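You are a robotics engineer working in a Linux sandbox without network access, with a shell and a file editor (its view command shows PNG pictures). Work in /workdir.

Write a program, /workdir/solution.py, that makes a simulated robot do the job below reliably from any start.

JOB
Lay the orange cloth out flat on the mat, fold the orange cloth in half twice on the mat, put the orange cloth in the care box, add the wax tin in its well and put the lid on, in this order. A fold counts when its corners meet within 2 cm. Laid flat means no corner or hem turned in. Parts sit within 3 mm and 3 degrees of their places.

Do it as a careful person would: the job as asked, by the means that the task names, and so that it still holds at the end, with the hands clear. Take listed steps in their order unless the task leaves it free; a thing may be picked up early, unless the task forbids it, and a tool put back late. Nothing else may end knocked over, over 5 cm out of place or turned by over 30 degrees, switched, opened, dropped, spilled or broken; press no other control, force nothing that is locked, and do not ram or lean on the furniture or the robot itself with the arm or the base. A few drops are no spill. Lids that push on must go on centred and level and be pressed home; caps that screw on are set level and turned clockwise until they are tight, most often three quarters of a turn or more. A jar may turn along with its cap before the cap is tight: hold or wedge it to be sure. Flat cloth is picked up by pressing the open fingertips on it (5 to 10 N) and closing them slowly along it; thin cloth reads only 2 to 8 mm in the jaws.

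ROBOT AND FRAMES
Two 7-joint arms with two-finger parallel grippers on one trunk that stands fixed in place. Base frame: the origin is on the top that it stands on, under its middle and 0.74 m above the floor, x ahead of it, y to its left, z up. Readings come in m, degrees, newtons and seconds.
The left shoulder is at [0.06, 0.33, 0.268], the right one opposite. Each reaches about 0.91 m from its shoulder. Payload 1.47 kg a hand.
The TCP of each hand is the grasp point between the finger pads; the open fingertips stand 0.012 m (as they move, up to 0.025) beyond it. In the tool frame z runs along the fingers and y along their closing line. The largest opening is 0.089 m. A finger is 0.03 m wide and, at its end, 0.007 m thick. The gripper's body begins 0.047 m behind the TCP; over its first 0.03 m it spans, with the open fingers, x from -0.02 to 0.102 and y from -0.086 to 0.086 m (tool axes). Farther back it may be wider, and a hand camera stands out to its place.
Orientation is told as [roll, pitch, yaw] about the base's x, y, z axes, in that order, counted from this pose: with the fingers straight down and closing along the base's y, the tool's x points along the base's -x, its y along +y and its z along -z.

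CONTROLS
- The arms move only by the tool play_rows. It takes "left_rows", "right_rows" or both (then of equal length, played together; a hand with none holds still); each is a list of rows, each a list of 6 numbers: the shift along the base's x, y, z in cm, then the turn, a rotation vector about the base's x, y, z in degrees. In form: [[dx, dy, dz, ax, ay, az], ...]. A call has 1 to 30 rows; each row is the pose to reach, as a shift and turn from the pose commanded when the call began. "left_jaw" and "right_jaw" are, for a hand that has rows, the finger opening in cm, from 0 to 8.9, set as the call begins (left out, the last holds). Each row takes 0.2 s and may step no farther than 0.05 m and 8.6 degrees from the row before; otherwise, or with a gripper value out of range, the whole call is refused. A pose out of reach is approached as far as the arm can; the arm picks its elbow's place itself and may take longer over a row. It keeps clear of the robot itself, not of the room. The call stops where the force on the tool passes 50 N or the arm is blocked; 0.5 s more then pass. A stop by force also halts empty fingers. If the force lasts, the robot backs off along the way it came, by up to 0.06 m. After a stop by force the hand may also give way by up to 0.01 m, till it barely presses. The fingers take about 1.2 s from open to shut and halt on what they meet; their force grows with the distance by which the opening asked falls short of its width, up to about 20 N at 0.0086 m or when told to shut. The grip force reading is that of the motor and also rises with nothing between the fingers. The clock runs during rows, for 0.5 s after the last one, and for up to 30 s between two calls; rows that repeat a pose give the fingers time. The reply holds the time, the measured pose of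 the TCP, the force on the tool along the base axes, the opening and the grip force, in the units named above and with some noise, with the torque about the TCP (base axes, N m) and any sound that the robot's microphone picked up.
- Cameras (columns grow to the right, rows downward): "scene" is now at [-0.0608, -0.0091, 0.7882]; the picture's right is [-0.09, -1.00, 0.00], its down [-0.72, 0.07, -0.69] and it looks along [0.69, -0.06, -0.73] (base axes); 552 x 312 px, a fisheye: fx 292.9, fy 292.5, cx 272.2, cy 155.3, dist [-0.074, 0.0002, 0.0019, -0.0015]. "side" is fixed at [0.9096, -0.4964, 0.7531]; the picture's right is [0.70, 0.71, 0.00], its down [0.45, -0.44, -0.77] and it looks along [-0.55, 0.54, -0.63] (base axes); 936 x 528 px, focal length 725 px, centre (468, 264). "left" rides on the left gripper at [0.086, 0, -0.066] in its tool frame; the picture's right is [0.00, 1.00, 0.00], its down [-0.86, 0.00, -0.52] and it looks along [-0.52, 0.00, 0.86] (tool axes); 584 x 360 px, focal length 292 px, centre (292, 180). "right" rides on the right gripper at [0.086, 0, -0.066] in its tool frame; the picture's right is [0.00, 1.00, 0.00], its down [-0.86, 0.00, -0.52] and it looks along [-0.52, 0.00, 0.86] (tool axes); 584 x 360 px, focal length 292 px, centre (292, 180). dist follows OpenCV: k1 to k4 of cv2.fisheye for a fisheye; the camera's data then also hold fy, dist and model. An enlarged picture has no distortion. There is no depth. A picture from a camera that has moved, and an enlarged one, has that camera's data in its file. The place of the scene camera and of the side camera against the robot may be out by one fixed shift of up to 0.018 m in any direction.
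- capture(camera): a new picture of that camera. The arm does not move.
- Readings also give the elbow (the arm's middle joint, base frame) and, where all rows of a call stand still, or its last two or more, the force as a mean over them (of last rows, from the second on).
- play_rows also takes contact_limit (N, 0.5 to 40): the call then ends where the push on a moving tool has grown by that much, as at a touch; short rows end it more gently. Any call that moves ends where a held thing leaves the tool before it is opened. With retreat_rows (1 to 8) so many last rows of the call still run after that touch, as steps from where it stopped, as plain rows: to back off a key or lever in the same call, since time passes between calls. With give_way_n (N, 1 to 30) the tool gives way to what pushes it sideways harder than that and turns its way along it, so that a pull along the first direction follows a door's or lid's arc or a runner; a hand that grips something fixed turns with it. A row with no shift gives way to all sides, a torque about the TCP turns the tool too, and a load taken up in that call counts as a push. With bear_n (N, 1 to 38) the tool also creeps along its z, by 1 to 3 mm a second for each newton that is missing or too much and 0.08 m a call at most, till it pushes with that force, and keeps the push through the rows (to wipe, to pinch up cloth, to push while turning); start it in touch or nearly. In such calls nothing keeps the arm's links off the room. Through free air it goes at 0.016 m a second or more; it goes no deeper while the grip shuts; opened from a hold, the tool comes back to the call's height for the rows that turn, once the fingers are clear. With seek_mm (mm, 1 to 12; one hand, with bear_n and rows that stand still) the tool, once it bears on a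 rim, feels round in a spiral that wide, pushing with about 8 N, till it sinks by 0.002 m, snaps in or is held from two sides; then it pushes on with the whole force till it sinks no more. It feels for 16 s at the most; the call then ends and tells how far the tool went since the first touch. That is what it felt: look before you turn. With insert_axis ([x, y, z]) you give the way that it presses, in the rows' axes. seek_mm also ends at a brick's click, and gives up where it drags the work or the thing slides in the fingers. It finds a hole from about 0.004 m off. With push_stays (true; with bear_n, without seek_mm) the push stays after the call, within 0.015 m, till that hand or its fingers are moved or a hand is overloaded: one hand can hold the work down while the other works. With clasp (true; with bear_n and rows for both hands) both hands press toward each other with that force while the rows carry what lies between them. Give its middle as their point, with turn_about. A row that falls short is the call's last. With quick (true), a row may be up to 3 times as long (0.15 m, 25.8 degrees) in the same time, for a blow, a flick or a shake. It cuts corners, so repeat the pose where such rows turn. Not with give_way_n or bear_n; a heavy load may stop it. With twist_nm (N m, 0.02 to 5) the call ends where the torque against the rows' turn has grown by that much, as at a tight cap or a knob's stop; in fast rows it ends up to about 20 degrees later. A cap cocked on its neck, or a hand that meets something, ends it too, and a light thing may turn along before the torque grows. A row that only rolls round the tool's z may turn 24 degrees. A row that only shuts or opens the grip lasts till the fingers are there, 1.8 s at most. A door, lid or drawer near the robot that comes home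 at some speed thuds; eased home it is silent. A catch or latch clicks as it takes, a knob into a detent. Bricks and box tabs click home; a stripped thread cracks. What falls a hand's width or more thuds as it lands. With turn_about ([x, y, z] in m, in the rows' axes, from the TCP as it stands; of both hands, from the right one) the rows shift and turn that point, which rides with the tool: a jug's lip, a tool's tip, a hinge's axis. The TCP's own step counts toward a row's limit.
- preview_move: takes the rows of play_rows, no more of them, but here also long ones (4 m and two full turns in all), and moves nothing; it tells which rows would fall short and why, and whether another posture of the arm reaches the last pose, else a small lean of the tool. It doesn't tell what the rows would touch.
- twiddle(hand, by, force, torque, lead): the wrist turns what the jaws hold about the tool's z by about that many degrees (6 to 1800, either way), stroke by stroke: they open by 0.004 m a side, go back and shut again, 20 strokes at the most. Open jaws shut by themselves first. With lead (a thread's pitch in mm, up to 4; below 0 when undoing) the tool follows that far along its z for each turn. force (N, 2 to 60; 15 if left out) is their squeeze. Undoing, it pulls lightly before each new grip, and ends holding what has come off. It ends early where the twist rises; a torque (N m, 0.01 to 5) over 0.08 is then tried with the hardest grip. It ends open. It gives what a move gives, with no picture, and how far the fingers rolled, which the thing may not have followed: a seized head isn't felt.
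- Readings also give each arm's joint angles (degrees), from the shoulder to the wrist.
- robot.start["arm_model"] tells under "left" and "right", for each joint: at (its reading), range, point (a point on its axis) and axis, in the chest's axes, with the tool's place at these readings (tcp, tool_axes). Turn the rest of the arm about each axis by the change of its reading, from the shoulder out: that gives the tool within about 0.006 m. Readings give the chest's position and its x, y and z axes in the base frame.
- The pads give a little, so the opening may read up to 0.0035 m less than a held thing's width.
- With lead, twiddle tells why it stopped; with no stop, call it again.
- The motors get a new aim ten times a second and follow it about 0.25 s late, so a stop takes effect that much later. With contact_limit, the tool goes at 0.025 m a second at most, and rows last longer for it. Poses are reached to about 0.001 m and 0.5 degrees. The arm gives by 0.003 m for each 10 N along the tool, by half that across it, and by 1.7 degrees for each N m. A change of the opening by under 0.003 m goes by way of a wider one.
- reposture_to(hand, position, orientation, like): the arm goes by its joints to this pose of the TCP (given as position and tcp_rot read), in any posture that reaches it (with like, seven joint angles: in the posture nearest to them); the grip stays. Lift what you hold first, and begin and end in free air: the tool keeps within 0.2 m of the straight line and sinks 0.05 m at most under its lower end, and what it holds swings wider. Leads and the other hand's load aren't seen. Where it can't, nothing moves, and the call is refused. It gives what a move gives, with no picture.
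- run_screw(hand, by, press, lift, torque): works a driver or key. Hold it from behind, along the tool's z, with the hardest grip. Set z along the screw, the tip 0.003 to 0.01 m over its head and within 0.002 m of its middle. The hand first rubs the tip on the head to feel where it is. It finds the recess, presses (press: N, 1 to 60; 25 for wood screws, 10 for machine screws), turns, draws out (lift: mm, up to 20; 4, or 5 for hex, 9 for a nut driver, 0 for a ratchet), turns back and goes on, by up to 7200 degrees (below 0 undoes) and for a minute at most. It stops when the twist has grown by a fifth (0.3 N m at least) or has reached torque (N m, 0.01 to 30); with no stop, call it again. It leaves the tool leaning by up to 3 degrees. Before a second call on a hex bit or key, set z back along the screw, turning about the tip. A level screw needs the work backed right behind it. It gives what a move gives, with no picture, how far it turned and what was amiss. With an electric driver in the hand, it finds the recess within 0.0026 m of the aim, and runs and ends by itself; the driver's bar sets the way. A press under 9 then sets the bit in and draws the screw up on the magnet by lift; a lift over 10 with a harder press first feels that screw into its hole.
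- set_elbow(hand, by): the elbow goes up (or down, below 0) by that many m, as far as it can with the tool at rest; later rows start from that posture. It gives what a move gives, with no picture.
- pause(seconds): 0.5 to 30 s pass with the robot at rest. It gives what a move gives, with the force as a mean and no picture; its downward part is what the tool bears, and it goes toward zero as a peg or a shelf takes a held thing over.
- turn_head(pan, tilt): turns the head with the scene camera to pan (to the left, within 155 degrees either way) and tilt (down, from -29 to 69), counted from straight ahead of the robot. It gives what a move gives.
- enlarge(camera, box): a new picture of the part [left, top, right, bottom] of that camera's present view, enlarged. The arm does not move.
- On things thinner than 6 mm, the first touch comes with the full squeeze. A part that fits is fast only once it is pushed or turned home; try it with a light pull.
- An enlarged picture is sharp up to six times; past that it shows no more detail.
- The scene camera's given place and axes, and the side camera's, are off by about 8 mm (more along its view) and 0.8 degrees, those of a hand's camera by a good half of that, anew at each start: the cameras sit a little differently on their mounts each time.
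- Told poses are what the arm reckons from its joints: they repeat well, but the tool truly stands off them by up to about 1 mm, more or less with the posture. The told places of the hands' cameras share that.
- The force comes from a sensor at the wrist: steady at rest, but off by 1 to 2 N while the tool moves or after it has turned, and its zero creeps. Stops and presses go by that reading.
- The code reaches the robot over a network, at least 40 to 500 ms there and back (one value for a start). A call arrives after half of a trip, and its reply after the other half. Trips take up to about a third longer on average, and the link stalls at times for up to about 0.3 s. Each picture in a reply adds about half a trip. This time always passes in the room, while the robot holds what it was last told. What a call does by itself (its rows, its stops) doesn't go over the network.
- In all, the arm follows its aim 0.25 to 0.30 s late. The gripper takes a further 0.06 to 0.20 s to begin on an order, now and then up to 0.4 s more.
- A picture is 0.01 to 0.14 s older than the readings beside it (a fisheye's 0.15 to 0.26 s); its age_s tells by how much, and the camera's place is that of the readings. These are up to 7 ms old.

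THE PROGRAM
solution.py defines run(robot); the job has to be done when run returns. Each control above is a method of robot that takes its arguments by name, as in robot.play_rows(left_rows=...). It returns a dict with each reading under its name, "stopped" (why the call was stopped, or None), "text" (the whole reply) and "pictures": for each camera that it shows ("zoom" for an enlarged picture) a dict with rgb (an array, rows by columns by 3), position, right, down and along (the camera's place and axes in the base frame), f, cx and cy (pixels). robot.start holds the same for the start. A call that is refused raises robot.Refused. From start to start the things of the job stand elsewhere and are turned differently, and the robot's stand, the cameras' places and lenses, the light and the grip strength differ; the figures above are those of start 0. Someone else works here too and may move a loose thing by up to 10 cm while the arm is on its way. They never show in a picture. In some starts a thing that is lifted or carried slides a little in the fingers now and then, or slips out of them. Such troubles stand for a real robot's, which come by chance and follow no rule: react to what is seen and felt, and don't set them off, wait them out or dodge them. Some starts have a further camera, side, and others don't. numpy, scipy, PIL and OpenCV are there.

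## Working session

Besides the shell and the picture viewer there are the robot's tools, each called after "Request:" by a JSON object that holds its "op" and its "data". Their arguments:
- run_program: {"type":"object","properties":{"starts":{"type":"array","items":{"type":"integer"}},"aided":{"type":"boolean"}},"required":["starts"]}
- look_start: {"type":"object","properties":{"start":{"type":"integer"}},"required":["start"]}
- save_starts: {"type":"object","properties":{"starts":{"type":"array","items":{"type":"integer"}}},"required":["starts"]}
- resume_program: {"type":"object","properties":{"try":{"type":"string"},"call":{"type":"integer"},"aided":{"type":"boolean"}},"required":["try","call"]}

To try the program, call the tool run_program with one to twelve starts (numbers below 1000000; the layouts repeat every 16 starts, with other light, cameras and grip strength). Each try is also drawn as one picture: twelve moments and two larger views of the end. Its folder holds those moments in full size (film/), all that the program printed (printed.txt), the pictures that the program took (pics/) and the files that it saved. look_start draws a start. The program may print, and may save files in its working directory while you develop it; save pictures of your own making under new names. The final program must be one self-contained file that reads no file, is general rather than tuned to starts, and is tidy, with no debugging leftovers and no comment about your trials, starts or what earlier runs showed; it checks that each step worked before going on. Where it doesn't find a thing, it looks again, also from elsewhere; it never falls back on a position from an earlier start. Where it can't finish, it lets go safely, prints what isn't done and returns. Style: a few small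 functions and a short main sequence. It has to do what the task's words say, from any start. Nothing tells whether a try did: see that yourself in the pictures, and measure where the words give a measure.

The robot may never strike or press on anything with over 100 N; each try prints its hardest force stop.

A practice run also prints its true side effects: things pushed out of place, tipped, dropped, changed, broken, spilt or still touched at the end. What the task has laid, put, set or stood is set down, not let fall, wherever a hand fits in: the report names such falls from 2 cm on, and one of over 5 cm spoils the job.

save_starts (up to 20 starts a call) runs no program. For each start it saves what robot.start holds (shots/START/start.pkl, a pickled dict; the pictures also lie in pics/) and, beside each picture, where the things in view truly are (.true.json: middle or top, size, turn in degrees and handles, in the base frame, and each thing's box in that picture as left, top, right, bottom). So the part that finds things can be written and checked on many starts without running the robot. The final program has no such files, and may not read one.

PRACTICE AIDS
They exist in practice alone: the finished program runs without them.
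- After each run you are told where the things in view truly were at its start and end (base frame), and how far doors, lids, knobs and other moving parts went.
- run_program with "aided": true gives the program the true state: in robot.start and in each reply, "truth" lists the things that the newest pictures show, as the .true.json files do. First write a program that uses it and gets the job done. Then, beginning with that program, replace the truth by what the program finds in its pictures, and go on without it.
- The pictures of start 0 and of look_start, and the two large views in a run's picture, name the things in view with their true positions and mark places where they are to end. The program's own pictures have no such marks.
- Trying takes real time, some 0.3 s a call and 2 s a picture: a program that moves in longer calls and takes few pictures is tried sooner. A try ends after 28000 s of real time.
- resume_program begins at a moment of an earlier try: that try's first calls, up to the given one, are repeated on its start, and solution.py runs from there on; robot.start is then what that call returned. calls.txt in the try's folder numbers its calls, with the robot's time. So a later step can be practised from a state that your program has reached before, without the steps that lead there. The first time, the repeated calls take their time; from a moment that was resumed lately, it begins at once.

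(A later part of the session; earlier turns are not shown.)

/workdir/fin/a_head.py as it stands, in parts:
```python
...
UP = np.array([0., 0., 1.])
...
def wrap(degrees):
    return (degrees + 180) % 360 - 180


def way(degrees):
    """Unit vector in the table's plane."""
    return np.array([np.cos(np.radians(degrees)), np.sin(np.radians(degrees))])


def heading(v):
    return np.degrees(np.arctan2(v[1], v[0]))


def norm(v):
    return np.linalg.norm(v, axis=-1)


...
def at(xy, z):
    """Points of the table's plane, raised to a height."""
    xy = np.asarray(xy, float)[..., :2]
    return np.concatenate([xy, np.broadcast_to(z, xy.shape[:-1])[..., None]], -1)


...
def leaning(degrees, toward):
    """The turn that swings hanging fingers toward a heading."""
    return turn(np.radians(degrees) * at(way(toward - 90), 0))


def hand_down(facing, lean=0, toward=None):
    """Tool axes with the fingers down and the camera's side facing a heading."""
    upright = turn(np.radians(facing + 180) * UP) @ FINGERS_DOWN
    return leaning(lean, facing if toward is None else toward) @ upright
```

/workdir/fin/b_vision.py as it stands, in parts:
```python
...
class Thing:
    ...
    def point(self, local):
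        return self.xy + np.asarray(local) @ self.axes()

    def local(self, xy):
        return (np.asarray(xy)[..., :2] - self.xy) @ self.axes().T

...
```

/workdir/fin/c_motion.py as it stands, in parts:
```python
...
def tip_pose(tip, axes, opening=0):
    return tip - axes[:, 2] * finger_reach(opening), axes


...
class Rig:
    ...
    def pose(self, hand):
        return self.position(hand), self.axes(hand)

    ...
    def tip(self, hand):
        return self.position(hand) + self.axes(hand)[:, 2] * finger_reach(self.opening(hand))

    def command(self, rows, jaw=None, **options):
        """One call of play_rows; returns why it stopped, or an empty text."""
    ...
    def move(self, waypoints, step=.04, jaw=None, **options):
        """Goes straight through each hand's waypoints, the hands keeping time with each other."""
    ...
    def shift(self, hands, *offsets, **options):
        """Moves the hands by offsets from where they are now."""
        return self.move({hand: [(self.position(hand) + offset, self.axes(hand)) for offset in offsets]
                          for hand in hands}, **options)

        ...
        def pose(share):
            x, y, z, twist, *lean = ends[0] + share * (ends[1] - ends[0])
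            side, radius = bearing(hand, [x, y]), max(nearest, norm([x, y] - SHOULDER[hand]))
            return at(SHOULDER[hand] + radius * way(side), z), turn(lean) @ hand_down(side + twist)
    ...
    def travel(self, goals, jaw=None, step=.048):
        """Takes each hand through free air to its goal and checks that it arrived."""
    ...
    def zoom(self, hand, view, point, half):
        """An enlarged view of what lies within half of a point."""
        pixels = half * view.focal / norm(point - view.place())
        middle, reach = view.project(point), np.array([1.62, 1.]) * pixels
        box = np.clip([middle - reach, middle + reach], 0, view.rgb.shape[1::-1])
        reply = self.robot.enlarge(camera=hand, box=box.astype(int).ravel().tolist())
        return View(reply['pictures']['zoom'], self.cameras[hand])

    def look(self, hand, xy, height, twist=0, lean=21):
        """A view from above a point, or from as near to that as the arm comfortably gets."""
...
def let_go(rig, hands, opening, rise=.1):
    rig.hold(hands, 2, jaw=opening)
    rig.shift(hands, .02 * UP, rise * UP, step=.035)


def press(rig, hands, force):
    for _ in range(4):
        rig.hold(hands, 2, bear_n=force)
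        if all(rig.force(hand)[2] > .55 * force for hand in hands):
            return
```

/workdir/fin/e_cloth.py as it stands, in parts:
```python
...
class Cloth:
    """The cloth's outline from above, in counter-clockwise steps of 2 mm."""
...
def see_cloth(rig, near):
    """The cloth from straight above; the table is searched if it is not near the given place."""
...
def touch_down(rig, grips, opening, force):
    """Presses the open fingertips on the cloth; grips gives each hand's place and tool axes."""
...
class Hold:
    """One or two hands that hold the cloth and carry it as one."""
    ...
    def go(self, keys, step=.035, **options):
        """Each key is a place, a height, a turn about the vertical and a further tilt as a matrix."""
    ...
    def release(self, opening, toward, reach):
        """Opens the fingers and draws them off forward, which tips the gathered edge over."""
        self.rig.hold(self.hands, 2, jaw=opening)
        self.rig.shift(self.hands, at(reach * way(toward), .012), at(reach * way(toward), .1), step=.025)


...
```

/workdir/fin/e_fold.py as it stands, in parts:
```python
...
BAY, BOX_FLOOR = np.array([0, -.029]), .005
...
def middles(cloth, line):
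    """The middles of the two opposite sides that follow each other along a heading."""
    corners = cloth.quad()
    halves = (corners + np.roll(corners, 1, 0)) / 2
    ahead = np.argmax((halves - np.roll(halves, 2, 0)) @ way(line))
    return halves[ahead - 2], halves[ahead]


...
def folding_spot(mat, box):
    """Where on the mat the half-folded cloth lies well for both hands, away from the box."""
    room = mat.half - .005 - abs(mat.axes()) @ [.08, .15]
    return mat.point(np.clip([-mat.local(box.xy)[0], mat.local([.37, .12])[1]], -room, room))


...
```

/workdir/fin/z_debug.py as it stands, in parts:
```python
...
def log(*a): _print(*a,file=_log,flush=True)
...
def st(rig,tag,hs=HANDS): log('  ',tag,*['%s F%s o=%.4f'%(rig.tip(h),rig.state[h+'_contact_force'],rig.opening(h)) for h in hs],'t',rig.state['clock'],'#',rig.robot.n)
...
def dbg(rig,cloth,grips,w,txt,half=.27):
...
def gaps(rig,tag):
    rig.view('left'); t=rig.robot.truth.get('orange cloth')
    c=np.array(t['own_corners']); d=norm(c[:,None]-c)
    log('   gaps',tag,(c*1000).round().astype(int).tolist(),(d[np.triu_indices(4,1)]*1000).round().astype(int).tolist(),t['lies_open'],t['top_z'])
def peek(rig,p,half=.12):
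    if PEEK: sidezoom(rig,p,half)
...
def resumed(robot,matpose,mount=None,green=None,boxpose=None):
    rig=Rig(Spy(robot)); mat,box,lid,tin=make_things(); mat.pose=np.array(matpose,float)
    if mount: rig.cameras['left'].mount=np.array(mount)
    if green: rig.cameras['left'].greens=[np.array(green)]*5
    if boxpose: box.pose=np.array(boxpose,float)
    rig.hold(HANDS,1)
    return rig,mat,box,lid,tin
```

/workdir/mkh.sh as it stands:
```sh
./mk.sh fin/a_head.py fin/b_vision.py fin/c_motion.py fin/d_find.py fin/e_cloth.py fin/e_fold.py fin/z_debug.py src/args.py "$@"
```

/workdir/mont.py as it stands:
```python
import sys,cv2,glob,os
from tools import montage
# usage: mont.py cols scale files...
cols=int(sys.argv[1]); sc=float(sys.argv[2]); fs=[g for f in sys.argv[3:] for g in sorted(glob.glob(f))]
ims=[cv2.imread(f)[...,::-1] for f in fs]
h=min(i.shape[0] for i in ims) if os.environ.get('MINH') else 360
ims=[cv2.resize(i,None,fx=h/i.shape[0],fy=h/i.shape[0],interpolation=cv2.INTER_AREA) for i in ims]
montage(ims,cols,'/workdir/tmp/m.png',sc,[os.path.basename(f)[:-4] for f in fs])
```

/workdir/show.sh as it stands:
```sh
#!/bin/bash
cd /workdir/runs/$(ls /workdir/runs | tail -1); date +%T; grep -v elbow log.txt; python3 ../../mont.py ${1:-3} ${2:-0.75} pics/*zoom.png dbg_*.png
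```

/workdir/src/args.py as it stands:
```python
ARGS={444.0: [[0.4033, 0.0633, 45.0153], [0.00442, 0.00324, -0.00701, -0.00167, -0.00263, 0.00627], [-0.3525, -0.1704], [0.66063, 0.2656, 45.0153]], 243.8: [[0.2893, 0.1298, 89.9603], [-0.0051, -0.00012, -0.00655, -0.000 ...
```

View /workdir/tmp/m.png

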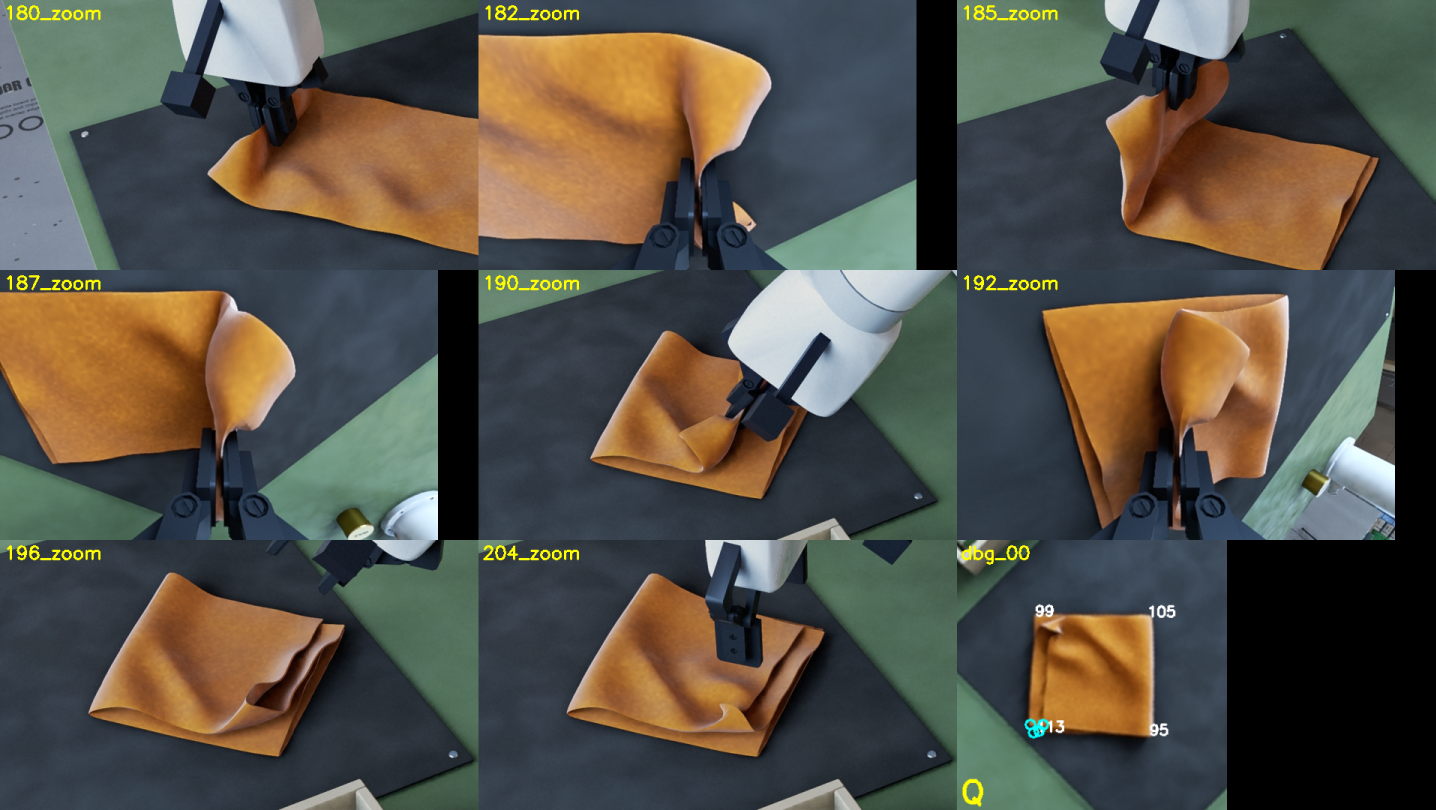

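```bash
cd /workdir; cat > src/h11.py <<'EOF'
MOVES=10
H=['left']
def shots(rig,p,half=.09): peek(rig,p,.11)
def scoop(rig,edge,toward,pin,lead):
    op=pin+.004; u=way(toward)
    touch_down(rig,{'left':(edge+(pin-op/2)*u, leaning(1.8,toward)@hand_down(toward-90))},op,Q['F']); st(rig,'touch',H)
    for o in op-np.array([.006,.011,.017,.023]):
        rig.command({h:[[*100*s*(op-o)/2*u,0,0,0,0] for s in (.33,.67,1)] for h in H},o,bear_n=Q['F']); op=o
    gaps(rig,'pushed')
    p,a=rig.pose('left')
    for o,rise in ((op-.009,.008),(.014,.002),(0,0)):
        p=p+at(lead*(op-o)/2*u,rise); op=o
        for k in range(3):
            if not rig.move({'left':[(p,a)]*2},.006,jaw=o): break
    st(rig,'shut',H); gaps(rig,'shut')
def run(robot):
    rig,mat,box,lid,tin=resumed(robot,*ARGS[min(ARGS,key=lambda t:abs(t-Q['t']))])
    spot=folding_spot(mat,box)
    cloth=Cloth(rig.view('left'),spot)
    if Q['fold']:
        start,goal=middles(cloth,90); toward=heading(goal-start); u=way(toward); v=way(toward-90); log(start,goal,toward)
        side=Q['side']*v
        scoop(rig,start+side,toward,.054,Q['lead'])
        hold=Hold(rig,H,upright=True); mid=(start+goal)/2+side
        key=lambda s,z,roll:(mid+s*u-Q['inw']*v*max(s,0)/.1,z,0,leaning(roll,toward))
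        hold.go([key(*k) for k in Q['up']+Q['down']],.025); st(rig,'down',H); gaps(rig,'down'); shots(rig,at(mid+.07*u,.02))
        hold.release(Q['rel'][0],toward,Q['rel'][1]); gaps(rig,'released'); peek(rig,at(mid+.075*u,0),.1)
        ax=hand_down(toward); p=goal-Q['pat']*u
        rig.travel({'left':tip_pose(at(p-.04*u,.06),ax,.089)},.089)
        rig.move({'left':[tip_pose(at(p-b*u,z),ax,.089) for b,z in ((.035,.022),(0,.014))]},.02); press(rig,H,4); gaps(rig,'pressed')
        rig.command({'left':[[*100*s*Q['drag']*u,0,0,0,0] for s in (.33,.67,1)]},bear_n=3)
        rig.shift(H,.06*UP); gaps(rig,'patted'); peek(rig,at(mid+.075*u,0),.1)
        cloth=see_cloth(rig,spot+.07*u)
        dbg(rig,cloth,{},0,'Q',.17)
    if Q['pack']:
        start,goal=middles(cloth,90); toward=heading(goal-start); u=way(toward); L=norm(goal-start); log(start,goal,toward)
        scoop(rig,start,toward,Q['pin'],1); shots(rig,at(start+.05*u,0))
        hold=Hold(rig,H,upright=True); I=np.eye(3); spin=wrap(box.yaw-toward); h=way(box.yaw); bay=box.point(BAY)
        hold.go([(hold.middle+.01*u,.04,0,I),(hold.middle+.04*u,.1,0,I),(hold.middle+.06*u,.19,0,I),(bay+.065*h,.19,spin,I)],.03); st(rig,'hang',H); gaps(rig,'hang'); peek(rig,at(bay+.07*h,.14),.1); rig.zoom('left',rig.view('left'),rig.tip('left')-.04*UP,.12)
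        hold.go([(bay+s*h,z,spin,I) for s,z in Q['lay']],.02); st(rig,'down',H); gaps(rig,'down'); peek(rig,at(bay,.03),.12)
        let_go(rig,H,.05); gaps(rig,'packed'); peek(rig,at(bay,.03),.12)
        view=rig.look('left',box.xy,.38); rig.zoom('left',view,at(box.xy,.03),.14); log(box.local(np.array(rig.robot.truth['orange cloth']['own_corners']))-BAY)
EOF
cat > src/q.py <<'EOF'
Q=dict(t=266,F=7,side=0,fold=1,pack=1,lead=1.4,inw=.005,pat=.035,drag=.006,pin=.054,
 up=((-.085,.035,0),(-.047,.075,0),(0,.09,-10)),down=((.047,.075,-20),(.08,.04,-30),(.103,.02,-35)),rel=(.035,.04),
 lay=((.068,.125),(.045,.1),(.015,.07),(-.01,.04),(-.02,.02)))
EOF
./mkh.sh src/q.py src/h11.py
```

```text
15:00:29
```

Request:
{"op": "resume_program", "data": {"try": "040_start5", "call": 126, "aided": true}}

```text
start 5: the program ran to its end; ended at 389 s after 63 calls; force stops 0; side effects: none; picture: runs/050_start5/film.png
truly, at the start (base frame, m): orange cloth middle [0.236, -0.235, 0.024], its own corners [[0.205, -0.338, 0.001], [0.241, -0.246, 0.006], [0.192, -0.133, 0.001], [0.259, -0.289, 0.027]], 19% lying open; mat top [0.403, 0.064, 0.003], turned 45.0 degrees; care box top [0.681, 0.245, 0.005], turned 45.0 degrees; wax tin middle [0.091, -0.183, 0.016], turned 107.0 degrees; box lid middle [0.493, 0.57, 0.02], turned -161.0 degrees; oil flask middle [0.57, 0.312, 0.018], turned 45.0 degrees; care box middle [0.66, 0.266, 0.028], turned 45.0 degrees
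truly, at the end (base frame, m): orange cloth middle [0.679, 0.246, 0.012], its own corners [[0.702, 0.336, 0.021], [0.688, 0.341, 0.006], [0.671, 0.32, 0.006], [0.685, 0.336, 0.025]], 26% lying open; mat top [0.403, 0.064, 0.003], turned 45.0 degrees; care box top [0.681, 0.245, 0.005], turned 45.0 degrees; wax tin middle [0.091, -0.183, 0.016], turned 107.0 degrees; box lid middle [0.493, 0.57, 0.02], turned -161.0 degrees; oil flask middle [0.57, 0.312, 0.018], turned 45.0 degrees; care box middle [0.66, 0.266, 0.028], turned 45.0 degrees
```

```bash
cd /workdir; ./show.sh 3 0.75
```

```text
15:05:44
[ 0.3689 -0.0896] [0.3694 0.2109] 89.89275
   touch [ 0.3693 -0.0645  0.004 ] F[-1.9, 2.3, 6.4] o=0.0584 t 316.8 # 6
   gaps pushed [[307, -87, 9], [298, 207, 6], [296, 209, 4], [305, -84, 8]] [294, 296, 4, 3, 291, 293] 0.52 0.022
   shut [ 0.3712 -0.0309  0.0167] F[1.1, -0.3, 3.8] o=0.0048 t 327.7 # 14
   gaps shut [[321, -66, 31], [298, 207, 6], [296, 209, 4], [322, -66, 29]] [275, 277, 2, 3, 275, 277] 0.47 0.04
   down [0.3627 0.1644 0.0164] F[-0.2, -1.3, -2.0] o=0.0041 t 332.7 # 16
   gaps down [[301, 150, 36], [298, 208, 6], [296, 209, 4], [301, 145, 37]] [65, 67, 5, 3, 70, 72] 0.27 0.037
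   gaps released [[295, 216, 13], [297, 212, 5], [296, 209, 4], [292, 201, 13]] [9, 11, 15, 3, 14, 13] 0.28 0.036
   gaps pressed [[294, 217, 8], [297, 211, 5], [296, 209, 4], [291, 201, 13]] [7, 9, 17, 2, 14, 13] 0.28 0.028
   gaps patted [[294, 217, 8], [297, 212, 5], [296, 209, 4], [289, 207, 11]] [7, 9, 12, 3, 11, 10] 0.27 0.027
#0 call 34 t 353 Q share 0.267
   own  [[0.294, 0.217, 0.008], [0.297, 0.212, 0.005], [0.296, 0.209, 0.004], [0.289, 0.207, 0.011]] 0.27 0.027
[0.3665 0.0674] [0.3662 0.2177] 90.12588
   touch [0.3672 0.0927 0.0049] F[-2.5, 1.2, 7.7] o=0.0588 t 360.4 # 38
   gaps pushed [[294, 217, 8], [297, 212, 5], [296, 209, 4], [290, 206, 11]] [7, 9, 12, 3, 11, 10] 0.25 0.037
   shut [0.3671 0.1204 0.0153] F[0.1, 0.0, 0.8] o=0.0136 t 371.0 # 46
   gaps shut [[292, 219, 8], [296, 214, 5], [295, 210, 4], [288, 207, 10]] [7, 10, 13, 4, 12, 10] 0.23 0.047
   hang [0.7283 0.2906 0.1904] F[-0.1, 0.4, -0.1] o=0.0136 t 376.6 # 49
   gaps hang [[697, 328, 66], [667, 302, 59], [674, 286, 52], [694, 344, 89]] [40, 50, 28, 19, 58, 72] 0.1 0.22
   down [0.6676 0.2301 0.0205] F[0.7, 0.2, 2.4] o=0.0140 t 381.3 # 54
   gaps down [[701, 336, 22], [684, 340, 9], [671, 320, 6], [687, 338, 28]] [22, 38, 15, 24, 19, 33] 0.2 0.052
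   gaps packed [[702, 336, 21], [688, 341, 6], [671, 320, 6], [685, 336, 25]] [21, 38, 17, 27, 20, 29] 0.26 0.03
[[0.0789 0.05  ]
 [0.0726 0.0634]
 [0.0457 0.0606]
 [0.0669 0.062 ]]
```

View /workdir/tmp/m.png

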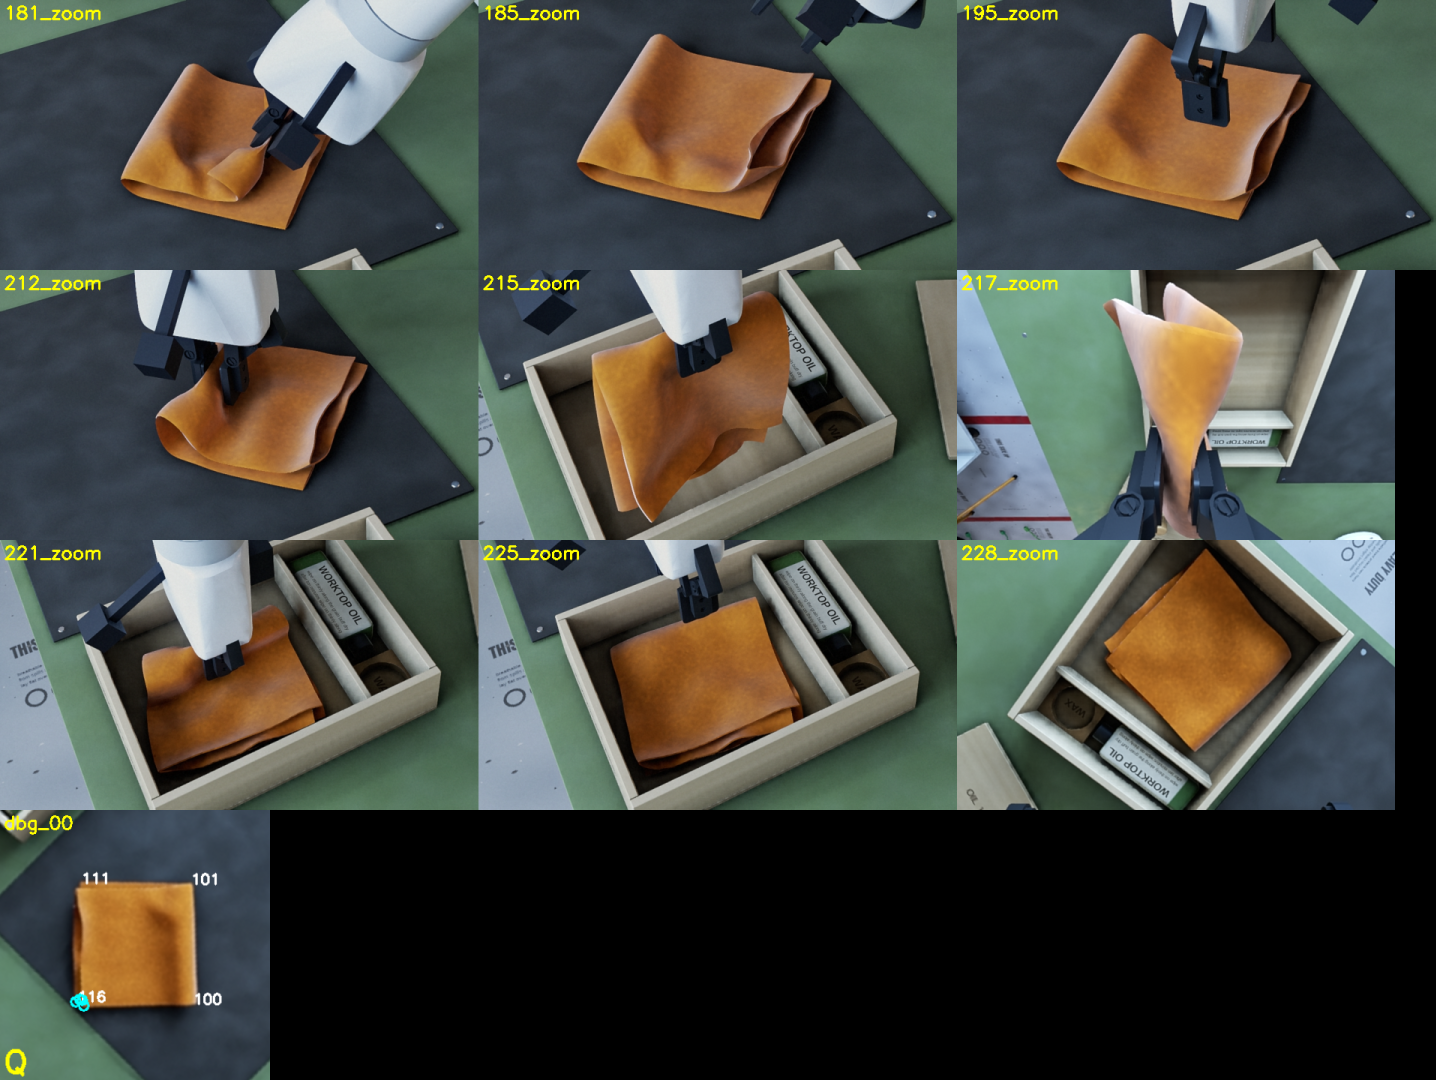

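```bash
cd /workdir; grep -n "" runs/050_start5/calls.txt | sed -n 158,166p; python3 - <<'EOF'
s=open('/workdir/src/h11.py').read()
s=s.replace("def scoop(rig,edge,toward,pin,lead):","def scoop(rig,edge,toward,pin,lead,rise=.008,push=(.006,.011,.017,.023)):")
s=s.replace("op-np.array([.006,.011,.017,.023])","op-np.array(push)").replace("((op-.009,.008),(.014,.002),(0,0))","((op-.009,rise),(min(.014,op-.012),rise/4),(0,0))")
s=s.replace("scoop(rig,start,toward,Q['pin'],1)","scoop(rig,start,toward,Q['pin'],1,Q['rise'],Q['push'])")
s=s.replace("(bay+.065*h,.19,spin,I)","(bay+Q['lay'][0][0]*h,.19,spin,I)")
s=s.replace("        view=rig.look('left',box.xy,.38)","""        ax=hand_down(box.yaw-90); p=box.point(BAY+Q['bpat'])
        rig.move({'left':[tip_pose(at(p-b*h,z),ax,.05) for b,z in ((.03,.1),(.03,.035),(0,.02))]},.02); press(rig,H,4); rig.shift(H,.1*UP); gaps(rig,'box pat')
        view=rig.look('left',box.xy,.38)""")
open('/workdir/src/h11.py','w').write(s)
EOF
cat > src/q.py <<'EOF'
Q=dict(t=266,F=7,fold=0,pack=1,pin=.054,rise=.002,push=(.007,.014,.021,.028,.035),bpat=[.025,.04],
 lay=((.08,.15),(.08,.13),(.05,.1),(.015,.07),(-.015,.04),(-.028,.02)))
EOF
./mkh.sh src/q.py src/h11.py
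```

```text
158:158 348.6 s enlarge
159:159 352.9 s play_rows
160:160 353.1 s capture
161:161 355.8 s play_rows
162:162 356.9 s play_rows
163:163 359.3 s play_rows
164:164 360.4 s play_rows
165:165 361.8 s play_rows
166:166 363.3 s play_rows
15:06:45
```

Request:
{"op": "resume_program", "data": {"try": "050_start5", "call": 160, "aided": true}}

```text
start 5: the program ran to its end; ended at 402 s after 39 calls; force stops 0; side effects: none; picture: runs/051_start5/film.png
truly, at the start (base frame, m): orange cloth middle [0.236, -0.235, 0.024], its own corners [[0.205, -0.338, 0.001], [0.241, -0.246, 0.006], [0.192, -0.133, 0.001], [0.259, -0.289, 0.027]], 19% lying open; mat top [0.403, 0.064, 0.003], turned 45.0 degrees; care box top [0.681, 0.245, 0.005], turned 45.0 degrees; wax tin middle [0.091, -0.183, 0.016], turned 107.0 degrees; box lid middle [0.493, 0.57, 0.02], turned -161.0 degrees; oil flask middle [0.57, 0.312, 0.018], turned 45.0 degrees; care box middle [0.66, 0.266, 0.028], turned 45.0 degrees
truly, at the end (base frame, m): orange cloth middle [0.684, 0.255, 0.012], its own corners [[0.701, 0.352, 0.006], [0.692, 0.323, 0.006], [0.674, 0.312, 0.006], [0.683, 0.348, 0.014]], 25% lying open; mat top [0.403, 0.064, 0.003], turned 45.0 degrees; care box top [0.681, 0.245, 0.005], turned 45.0 degrees; wax tin middle [0.091, -0.183, 0.016], turned 107.0 degrees; box lid middle [0.493, 0.57, 0.02], turned -161.0 degrees; oil flask middle [0.57, 0.312, 0.018], turned 45.0 degrees; care box middle [0.66, 0.266, 0.028], turned 45.0 degrees
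```

```bash
cd /workdir; ./show.sh 3 0.75
```

```text
15:11:55
[0.3667 0.0672] [0.3666 0.2171] 90.01054
   touch [0.3665 0.0921 0.0047] F[-2.8, 1.4, 8.2] o=0.0592 t 362.4 # 6
   gaps pushed [[294, 215, 8], [297, 212, 5], [296, 209, 4], [291, 201, 11]] [5, 7, 15, 3, 14, 12] 0.24 0.038
   shut [0.3678 0.118  0.0084] F[2.0, 1.0, 2.5] o=0.0041 t 374.3 # 15
   gaps shut [[295, 226, 8], [299, 223, 4], [295, 216, 4], [294, 210, 12]] [6, 11, 17, 8, 16, 10] 0.22 0.043
   hang [0.7375 0.3009 0.1892] F[-0.1, 0.4, -0.5] o=0.0036 t 380.4 # 19
   gaps hang [[696, 360, 80], [679, 324, 73], [683, 309, 59], [712, 367, 96]] [40, 57, 24, 21, 59, 75] 0.09 0.223
   down [0.6615 0.225  0.0191] F[0.2, 0.3, 0.1] o=0.0036 t 386.1 # 24
   gaps down [[688, 351, 19], [674, 319, 6], [673, 305, 6], [673, 340, 27]] [37, 50, 20, 14, 30, 41] 0.21 0.055
   gaps packed [[695, 350, 6], [686, 319, 6], [673, 305, 6], [676, 342, 16]] [32, 50, 23, 19, 27, 38] 0.25 0.041
   gaps box pat [[701, 352, 6], [692, 323, 6], [674, 312, 6], [683, 348, 14]] [30, 48, 20, 21, 28, 38] 0.25 0.037
[[0.0895 0.062 ]
 [0.0627 0.0479]
 [0.0422 0.0528]
 [0.074  0.0719]]
```

View /workdir/tmp/m.png

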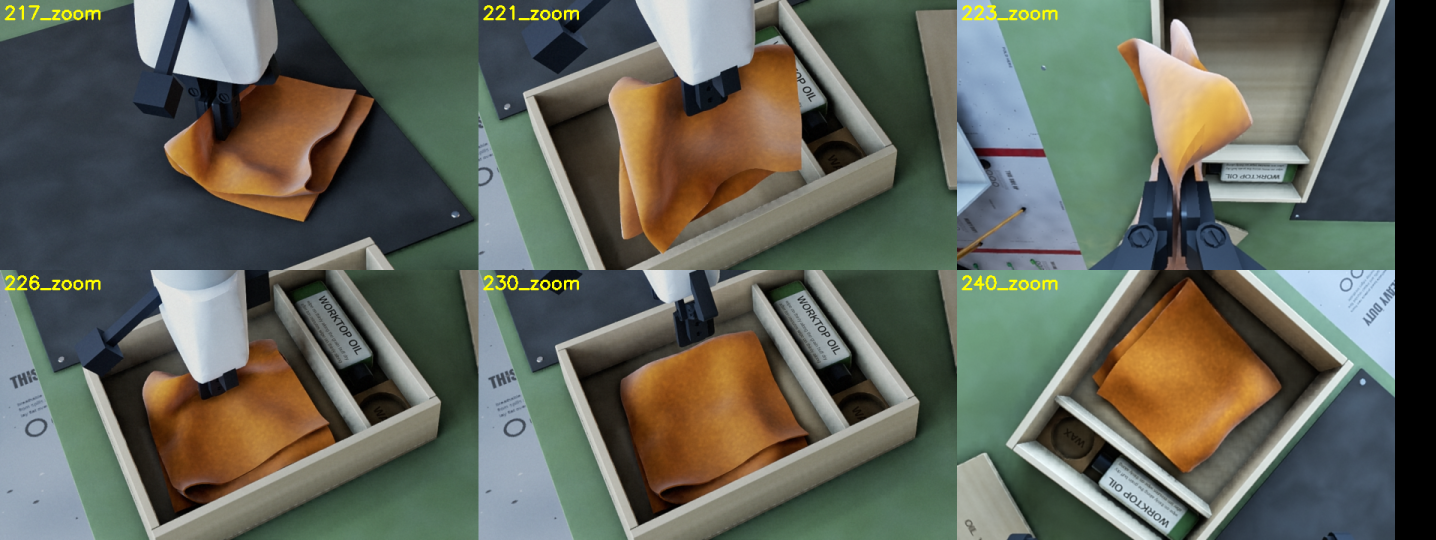

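```bash
cd /workdir; cat > src/q.py <<'EOF'
Q=dict(t=266,F=7,fold=0,pack=1,pin=.054,rise=.002,push=(.007,.014,.021,.028,.035),bpat=[.025,.04],
 lay=((.14,.19),(.14,.16),(.09,.12),(.04,.09),(-.005,.065),(-.025,.04),(-.028,.02)))
EOF
./mkh.sh src/q.py src/h11.py
```

```text
15:12:35
```

Request:
{"op": "resume_program", "data": {"try": "050_start5", "call": 160, "aided": true}}

```text
start 5: the program ran to its end; ended at 403 s after 39 calls; force stops 0; side effects: none; picture: runs/052_start5/film.png
truly, at the start (base frame, m): orange cloth middle [0.236, -0.235, 0.024], its own corners [[0.205, -0.338, 0.001], [0.241, -0.246, 0.006], [0.192, -0.133, 0.001], [0.259, -0.289, 0.027]], 19% lying open; mat top [0.403, 0.064, 0.003], turned 45.0 degrees; care box top [0.681, 0.245, 0.005], turned 45.0 degrees; wax tin middle [0.091, -0.183, 0.016], turned 107.0 degrees; box lid middle [0.493, 0.57, 0.02], turned -161.0 degrees; oil flask middle [0.57, 0.312, 0.018], turned 45.0 degrees; care box middle [0.66, 0.266, 0.028], turned 45.0 degrees
truly, at the end (base frame, m): orange cloth middle [0.678, 0.254, 0.01], its own corners [[0.687, 0.35, 0.01], [0.678, 0.355, 0.007], [0.675, 0.354, 0.006], [0.673, 0.341, 0.012]], 26% lying open; mat top [0.403, 0.064, 0.003], turned 45.0 degrees; care box top [0.681, 0.245, 0.005], turned 45.0 degrees; wax tin middle [0.091, -0.183, 0.016], turned 107.0 degrees; box lid middle [0.493, 0.57, 0.02], turned -161.0 degrees; oil flask middle [0.57, 0.312, 0.018], turned 45.0 degrees; care box middle [0.66, 0.266, 0.028], turned 45.0 degrees
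```

```bash
cd /workdir; ./show.sh 3 0.75
```

```text
15:15:29
[0.3668 0.0673] [0.3666 0.2168] 90.07808
   touch [0.3662 0.0924 0.0048] F[-2.6, 1.3, 8.2] o=0.0592 t 361.6 # 6
   gaps pushed [[293, 216, 7], [297, 212, 5], [296, 209, 4], [291, 205, 11]] [6, 8, 12, 3, 11, 9] 0.24 0.038
   shut [0.3676 0.1218 0.0062] F[0.7, -2.8, 5.5] o=0.0048 t 375.1 # 15
   gaps shut [[297, 226, 7], [301, 222, 4], [296, 213, 4], [295, 214, 11]] [6, 13, 13, 10, 12, 7] 0.21 0.046
   hang [0.7784 0.3459 0.1874] F[0.3, 0.8, 0.0] o=0.0043 t 381.7 # 19
   gaps hang [[757, 403, 71], [734, 393, 69], [731, 393, 70], [752, 405, 89]] [25, 28, 19, 3, 29, 31] 0.08 0.227
   down [0.661  0.2244 0.0194] F[0.1, 0.1, -0.2] o=0.0043 t 387.1 # 24
   gaps down [[687, 350, 10], [678, 355, 7], [674, 354, 6], [674, 340, 13]] [11, 14, 17, 4, 17, 16] 0.21 0.058
   gaps packed [[687, 350, 10], [678, 355, 7], [674, 354, 6], [674, 340, 13]] [11, 14, 17, 4, 17, 16] 0.26 0.035
   gaps box pat [[687, 350, 10], [678, 355, 7], [675, 354, 6], [673, 341, 12]] [11, 13, 17, 3, 16, 14] 0.26 0.034
[[0.0782 0.0705]
 [0.0754 0.0804]
 [0.0725 0.0818]
 [0.0619 0.074 ]]
```

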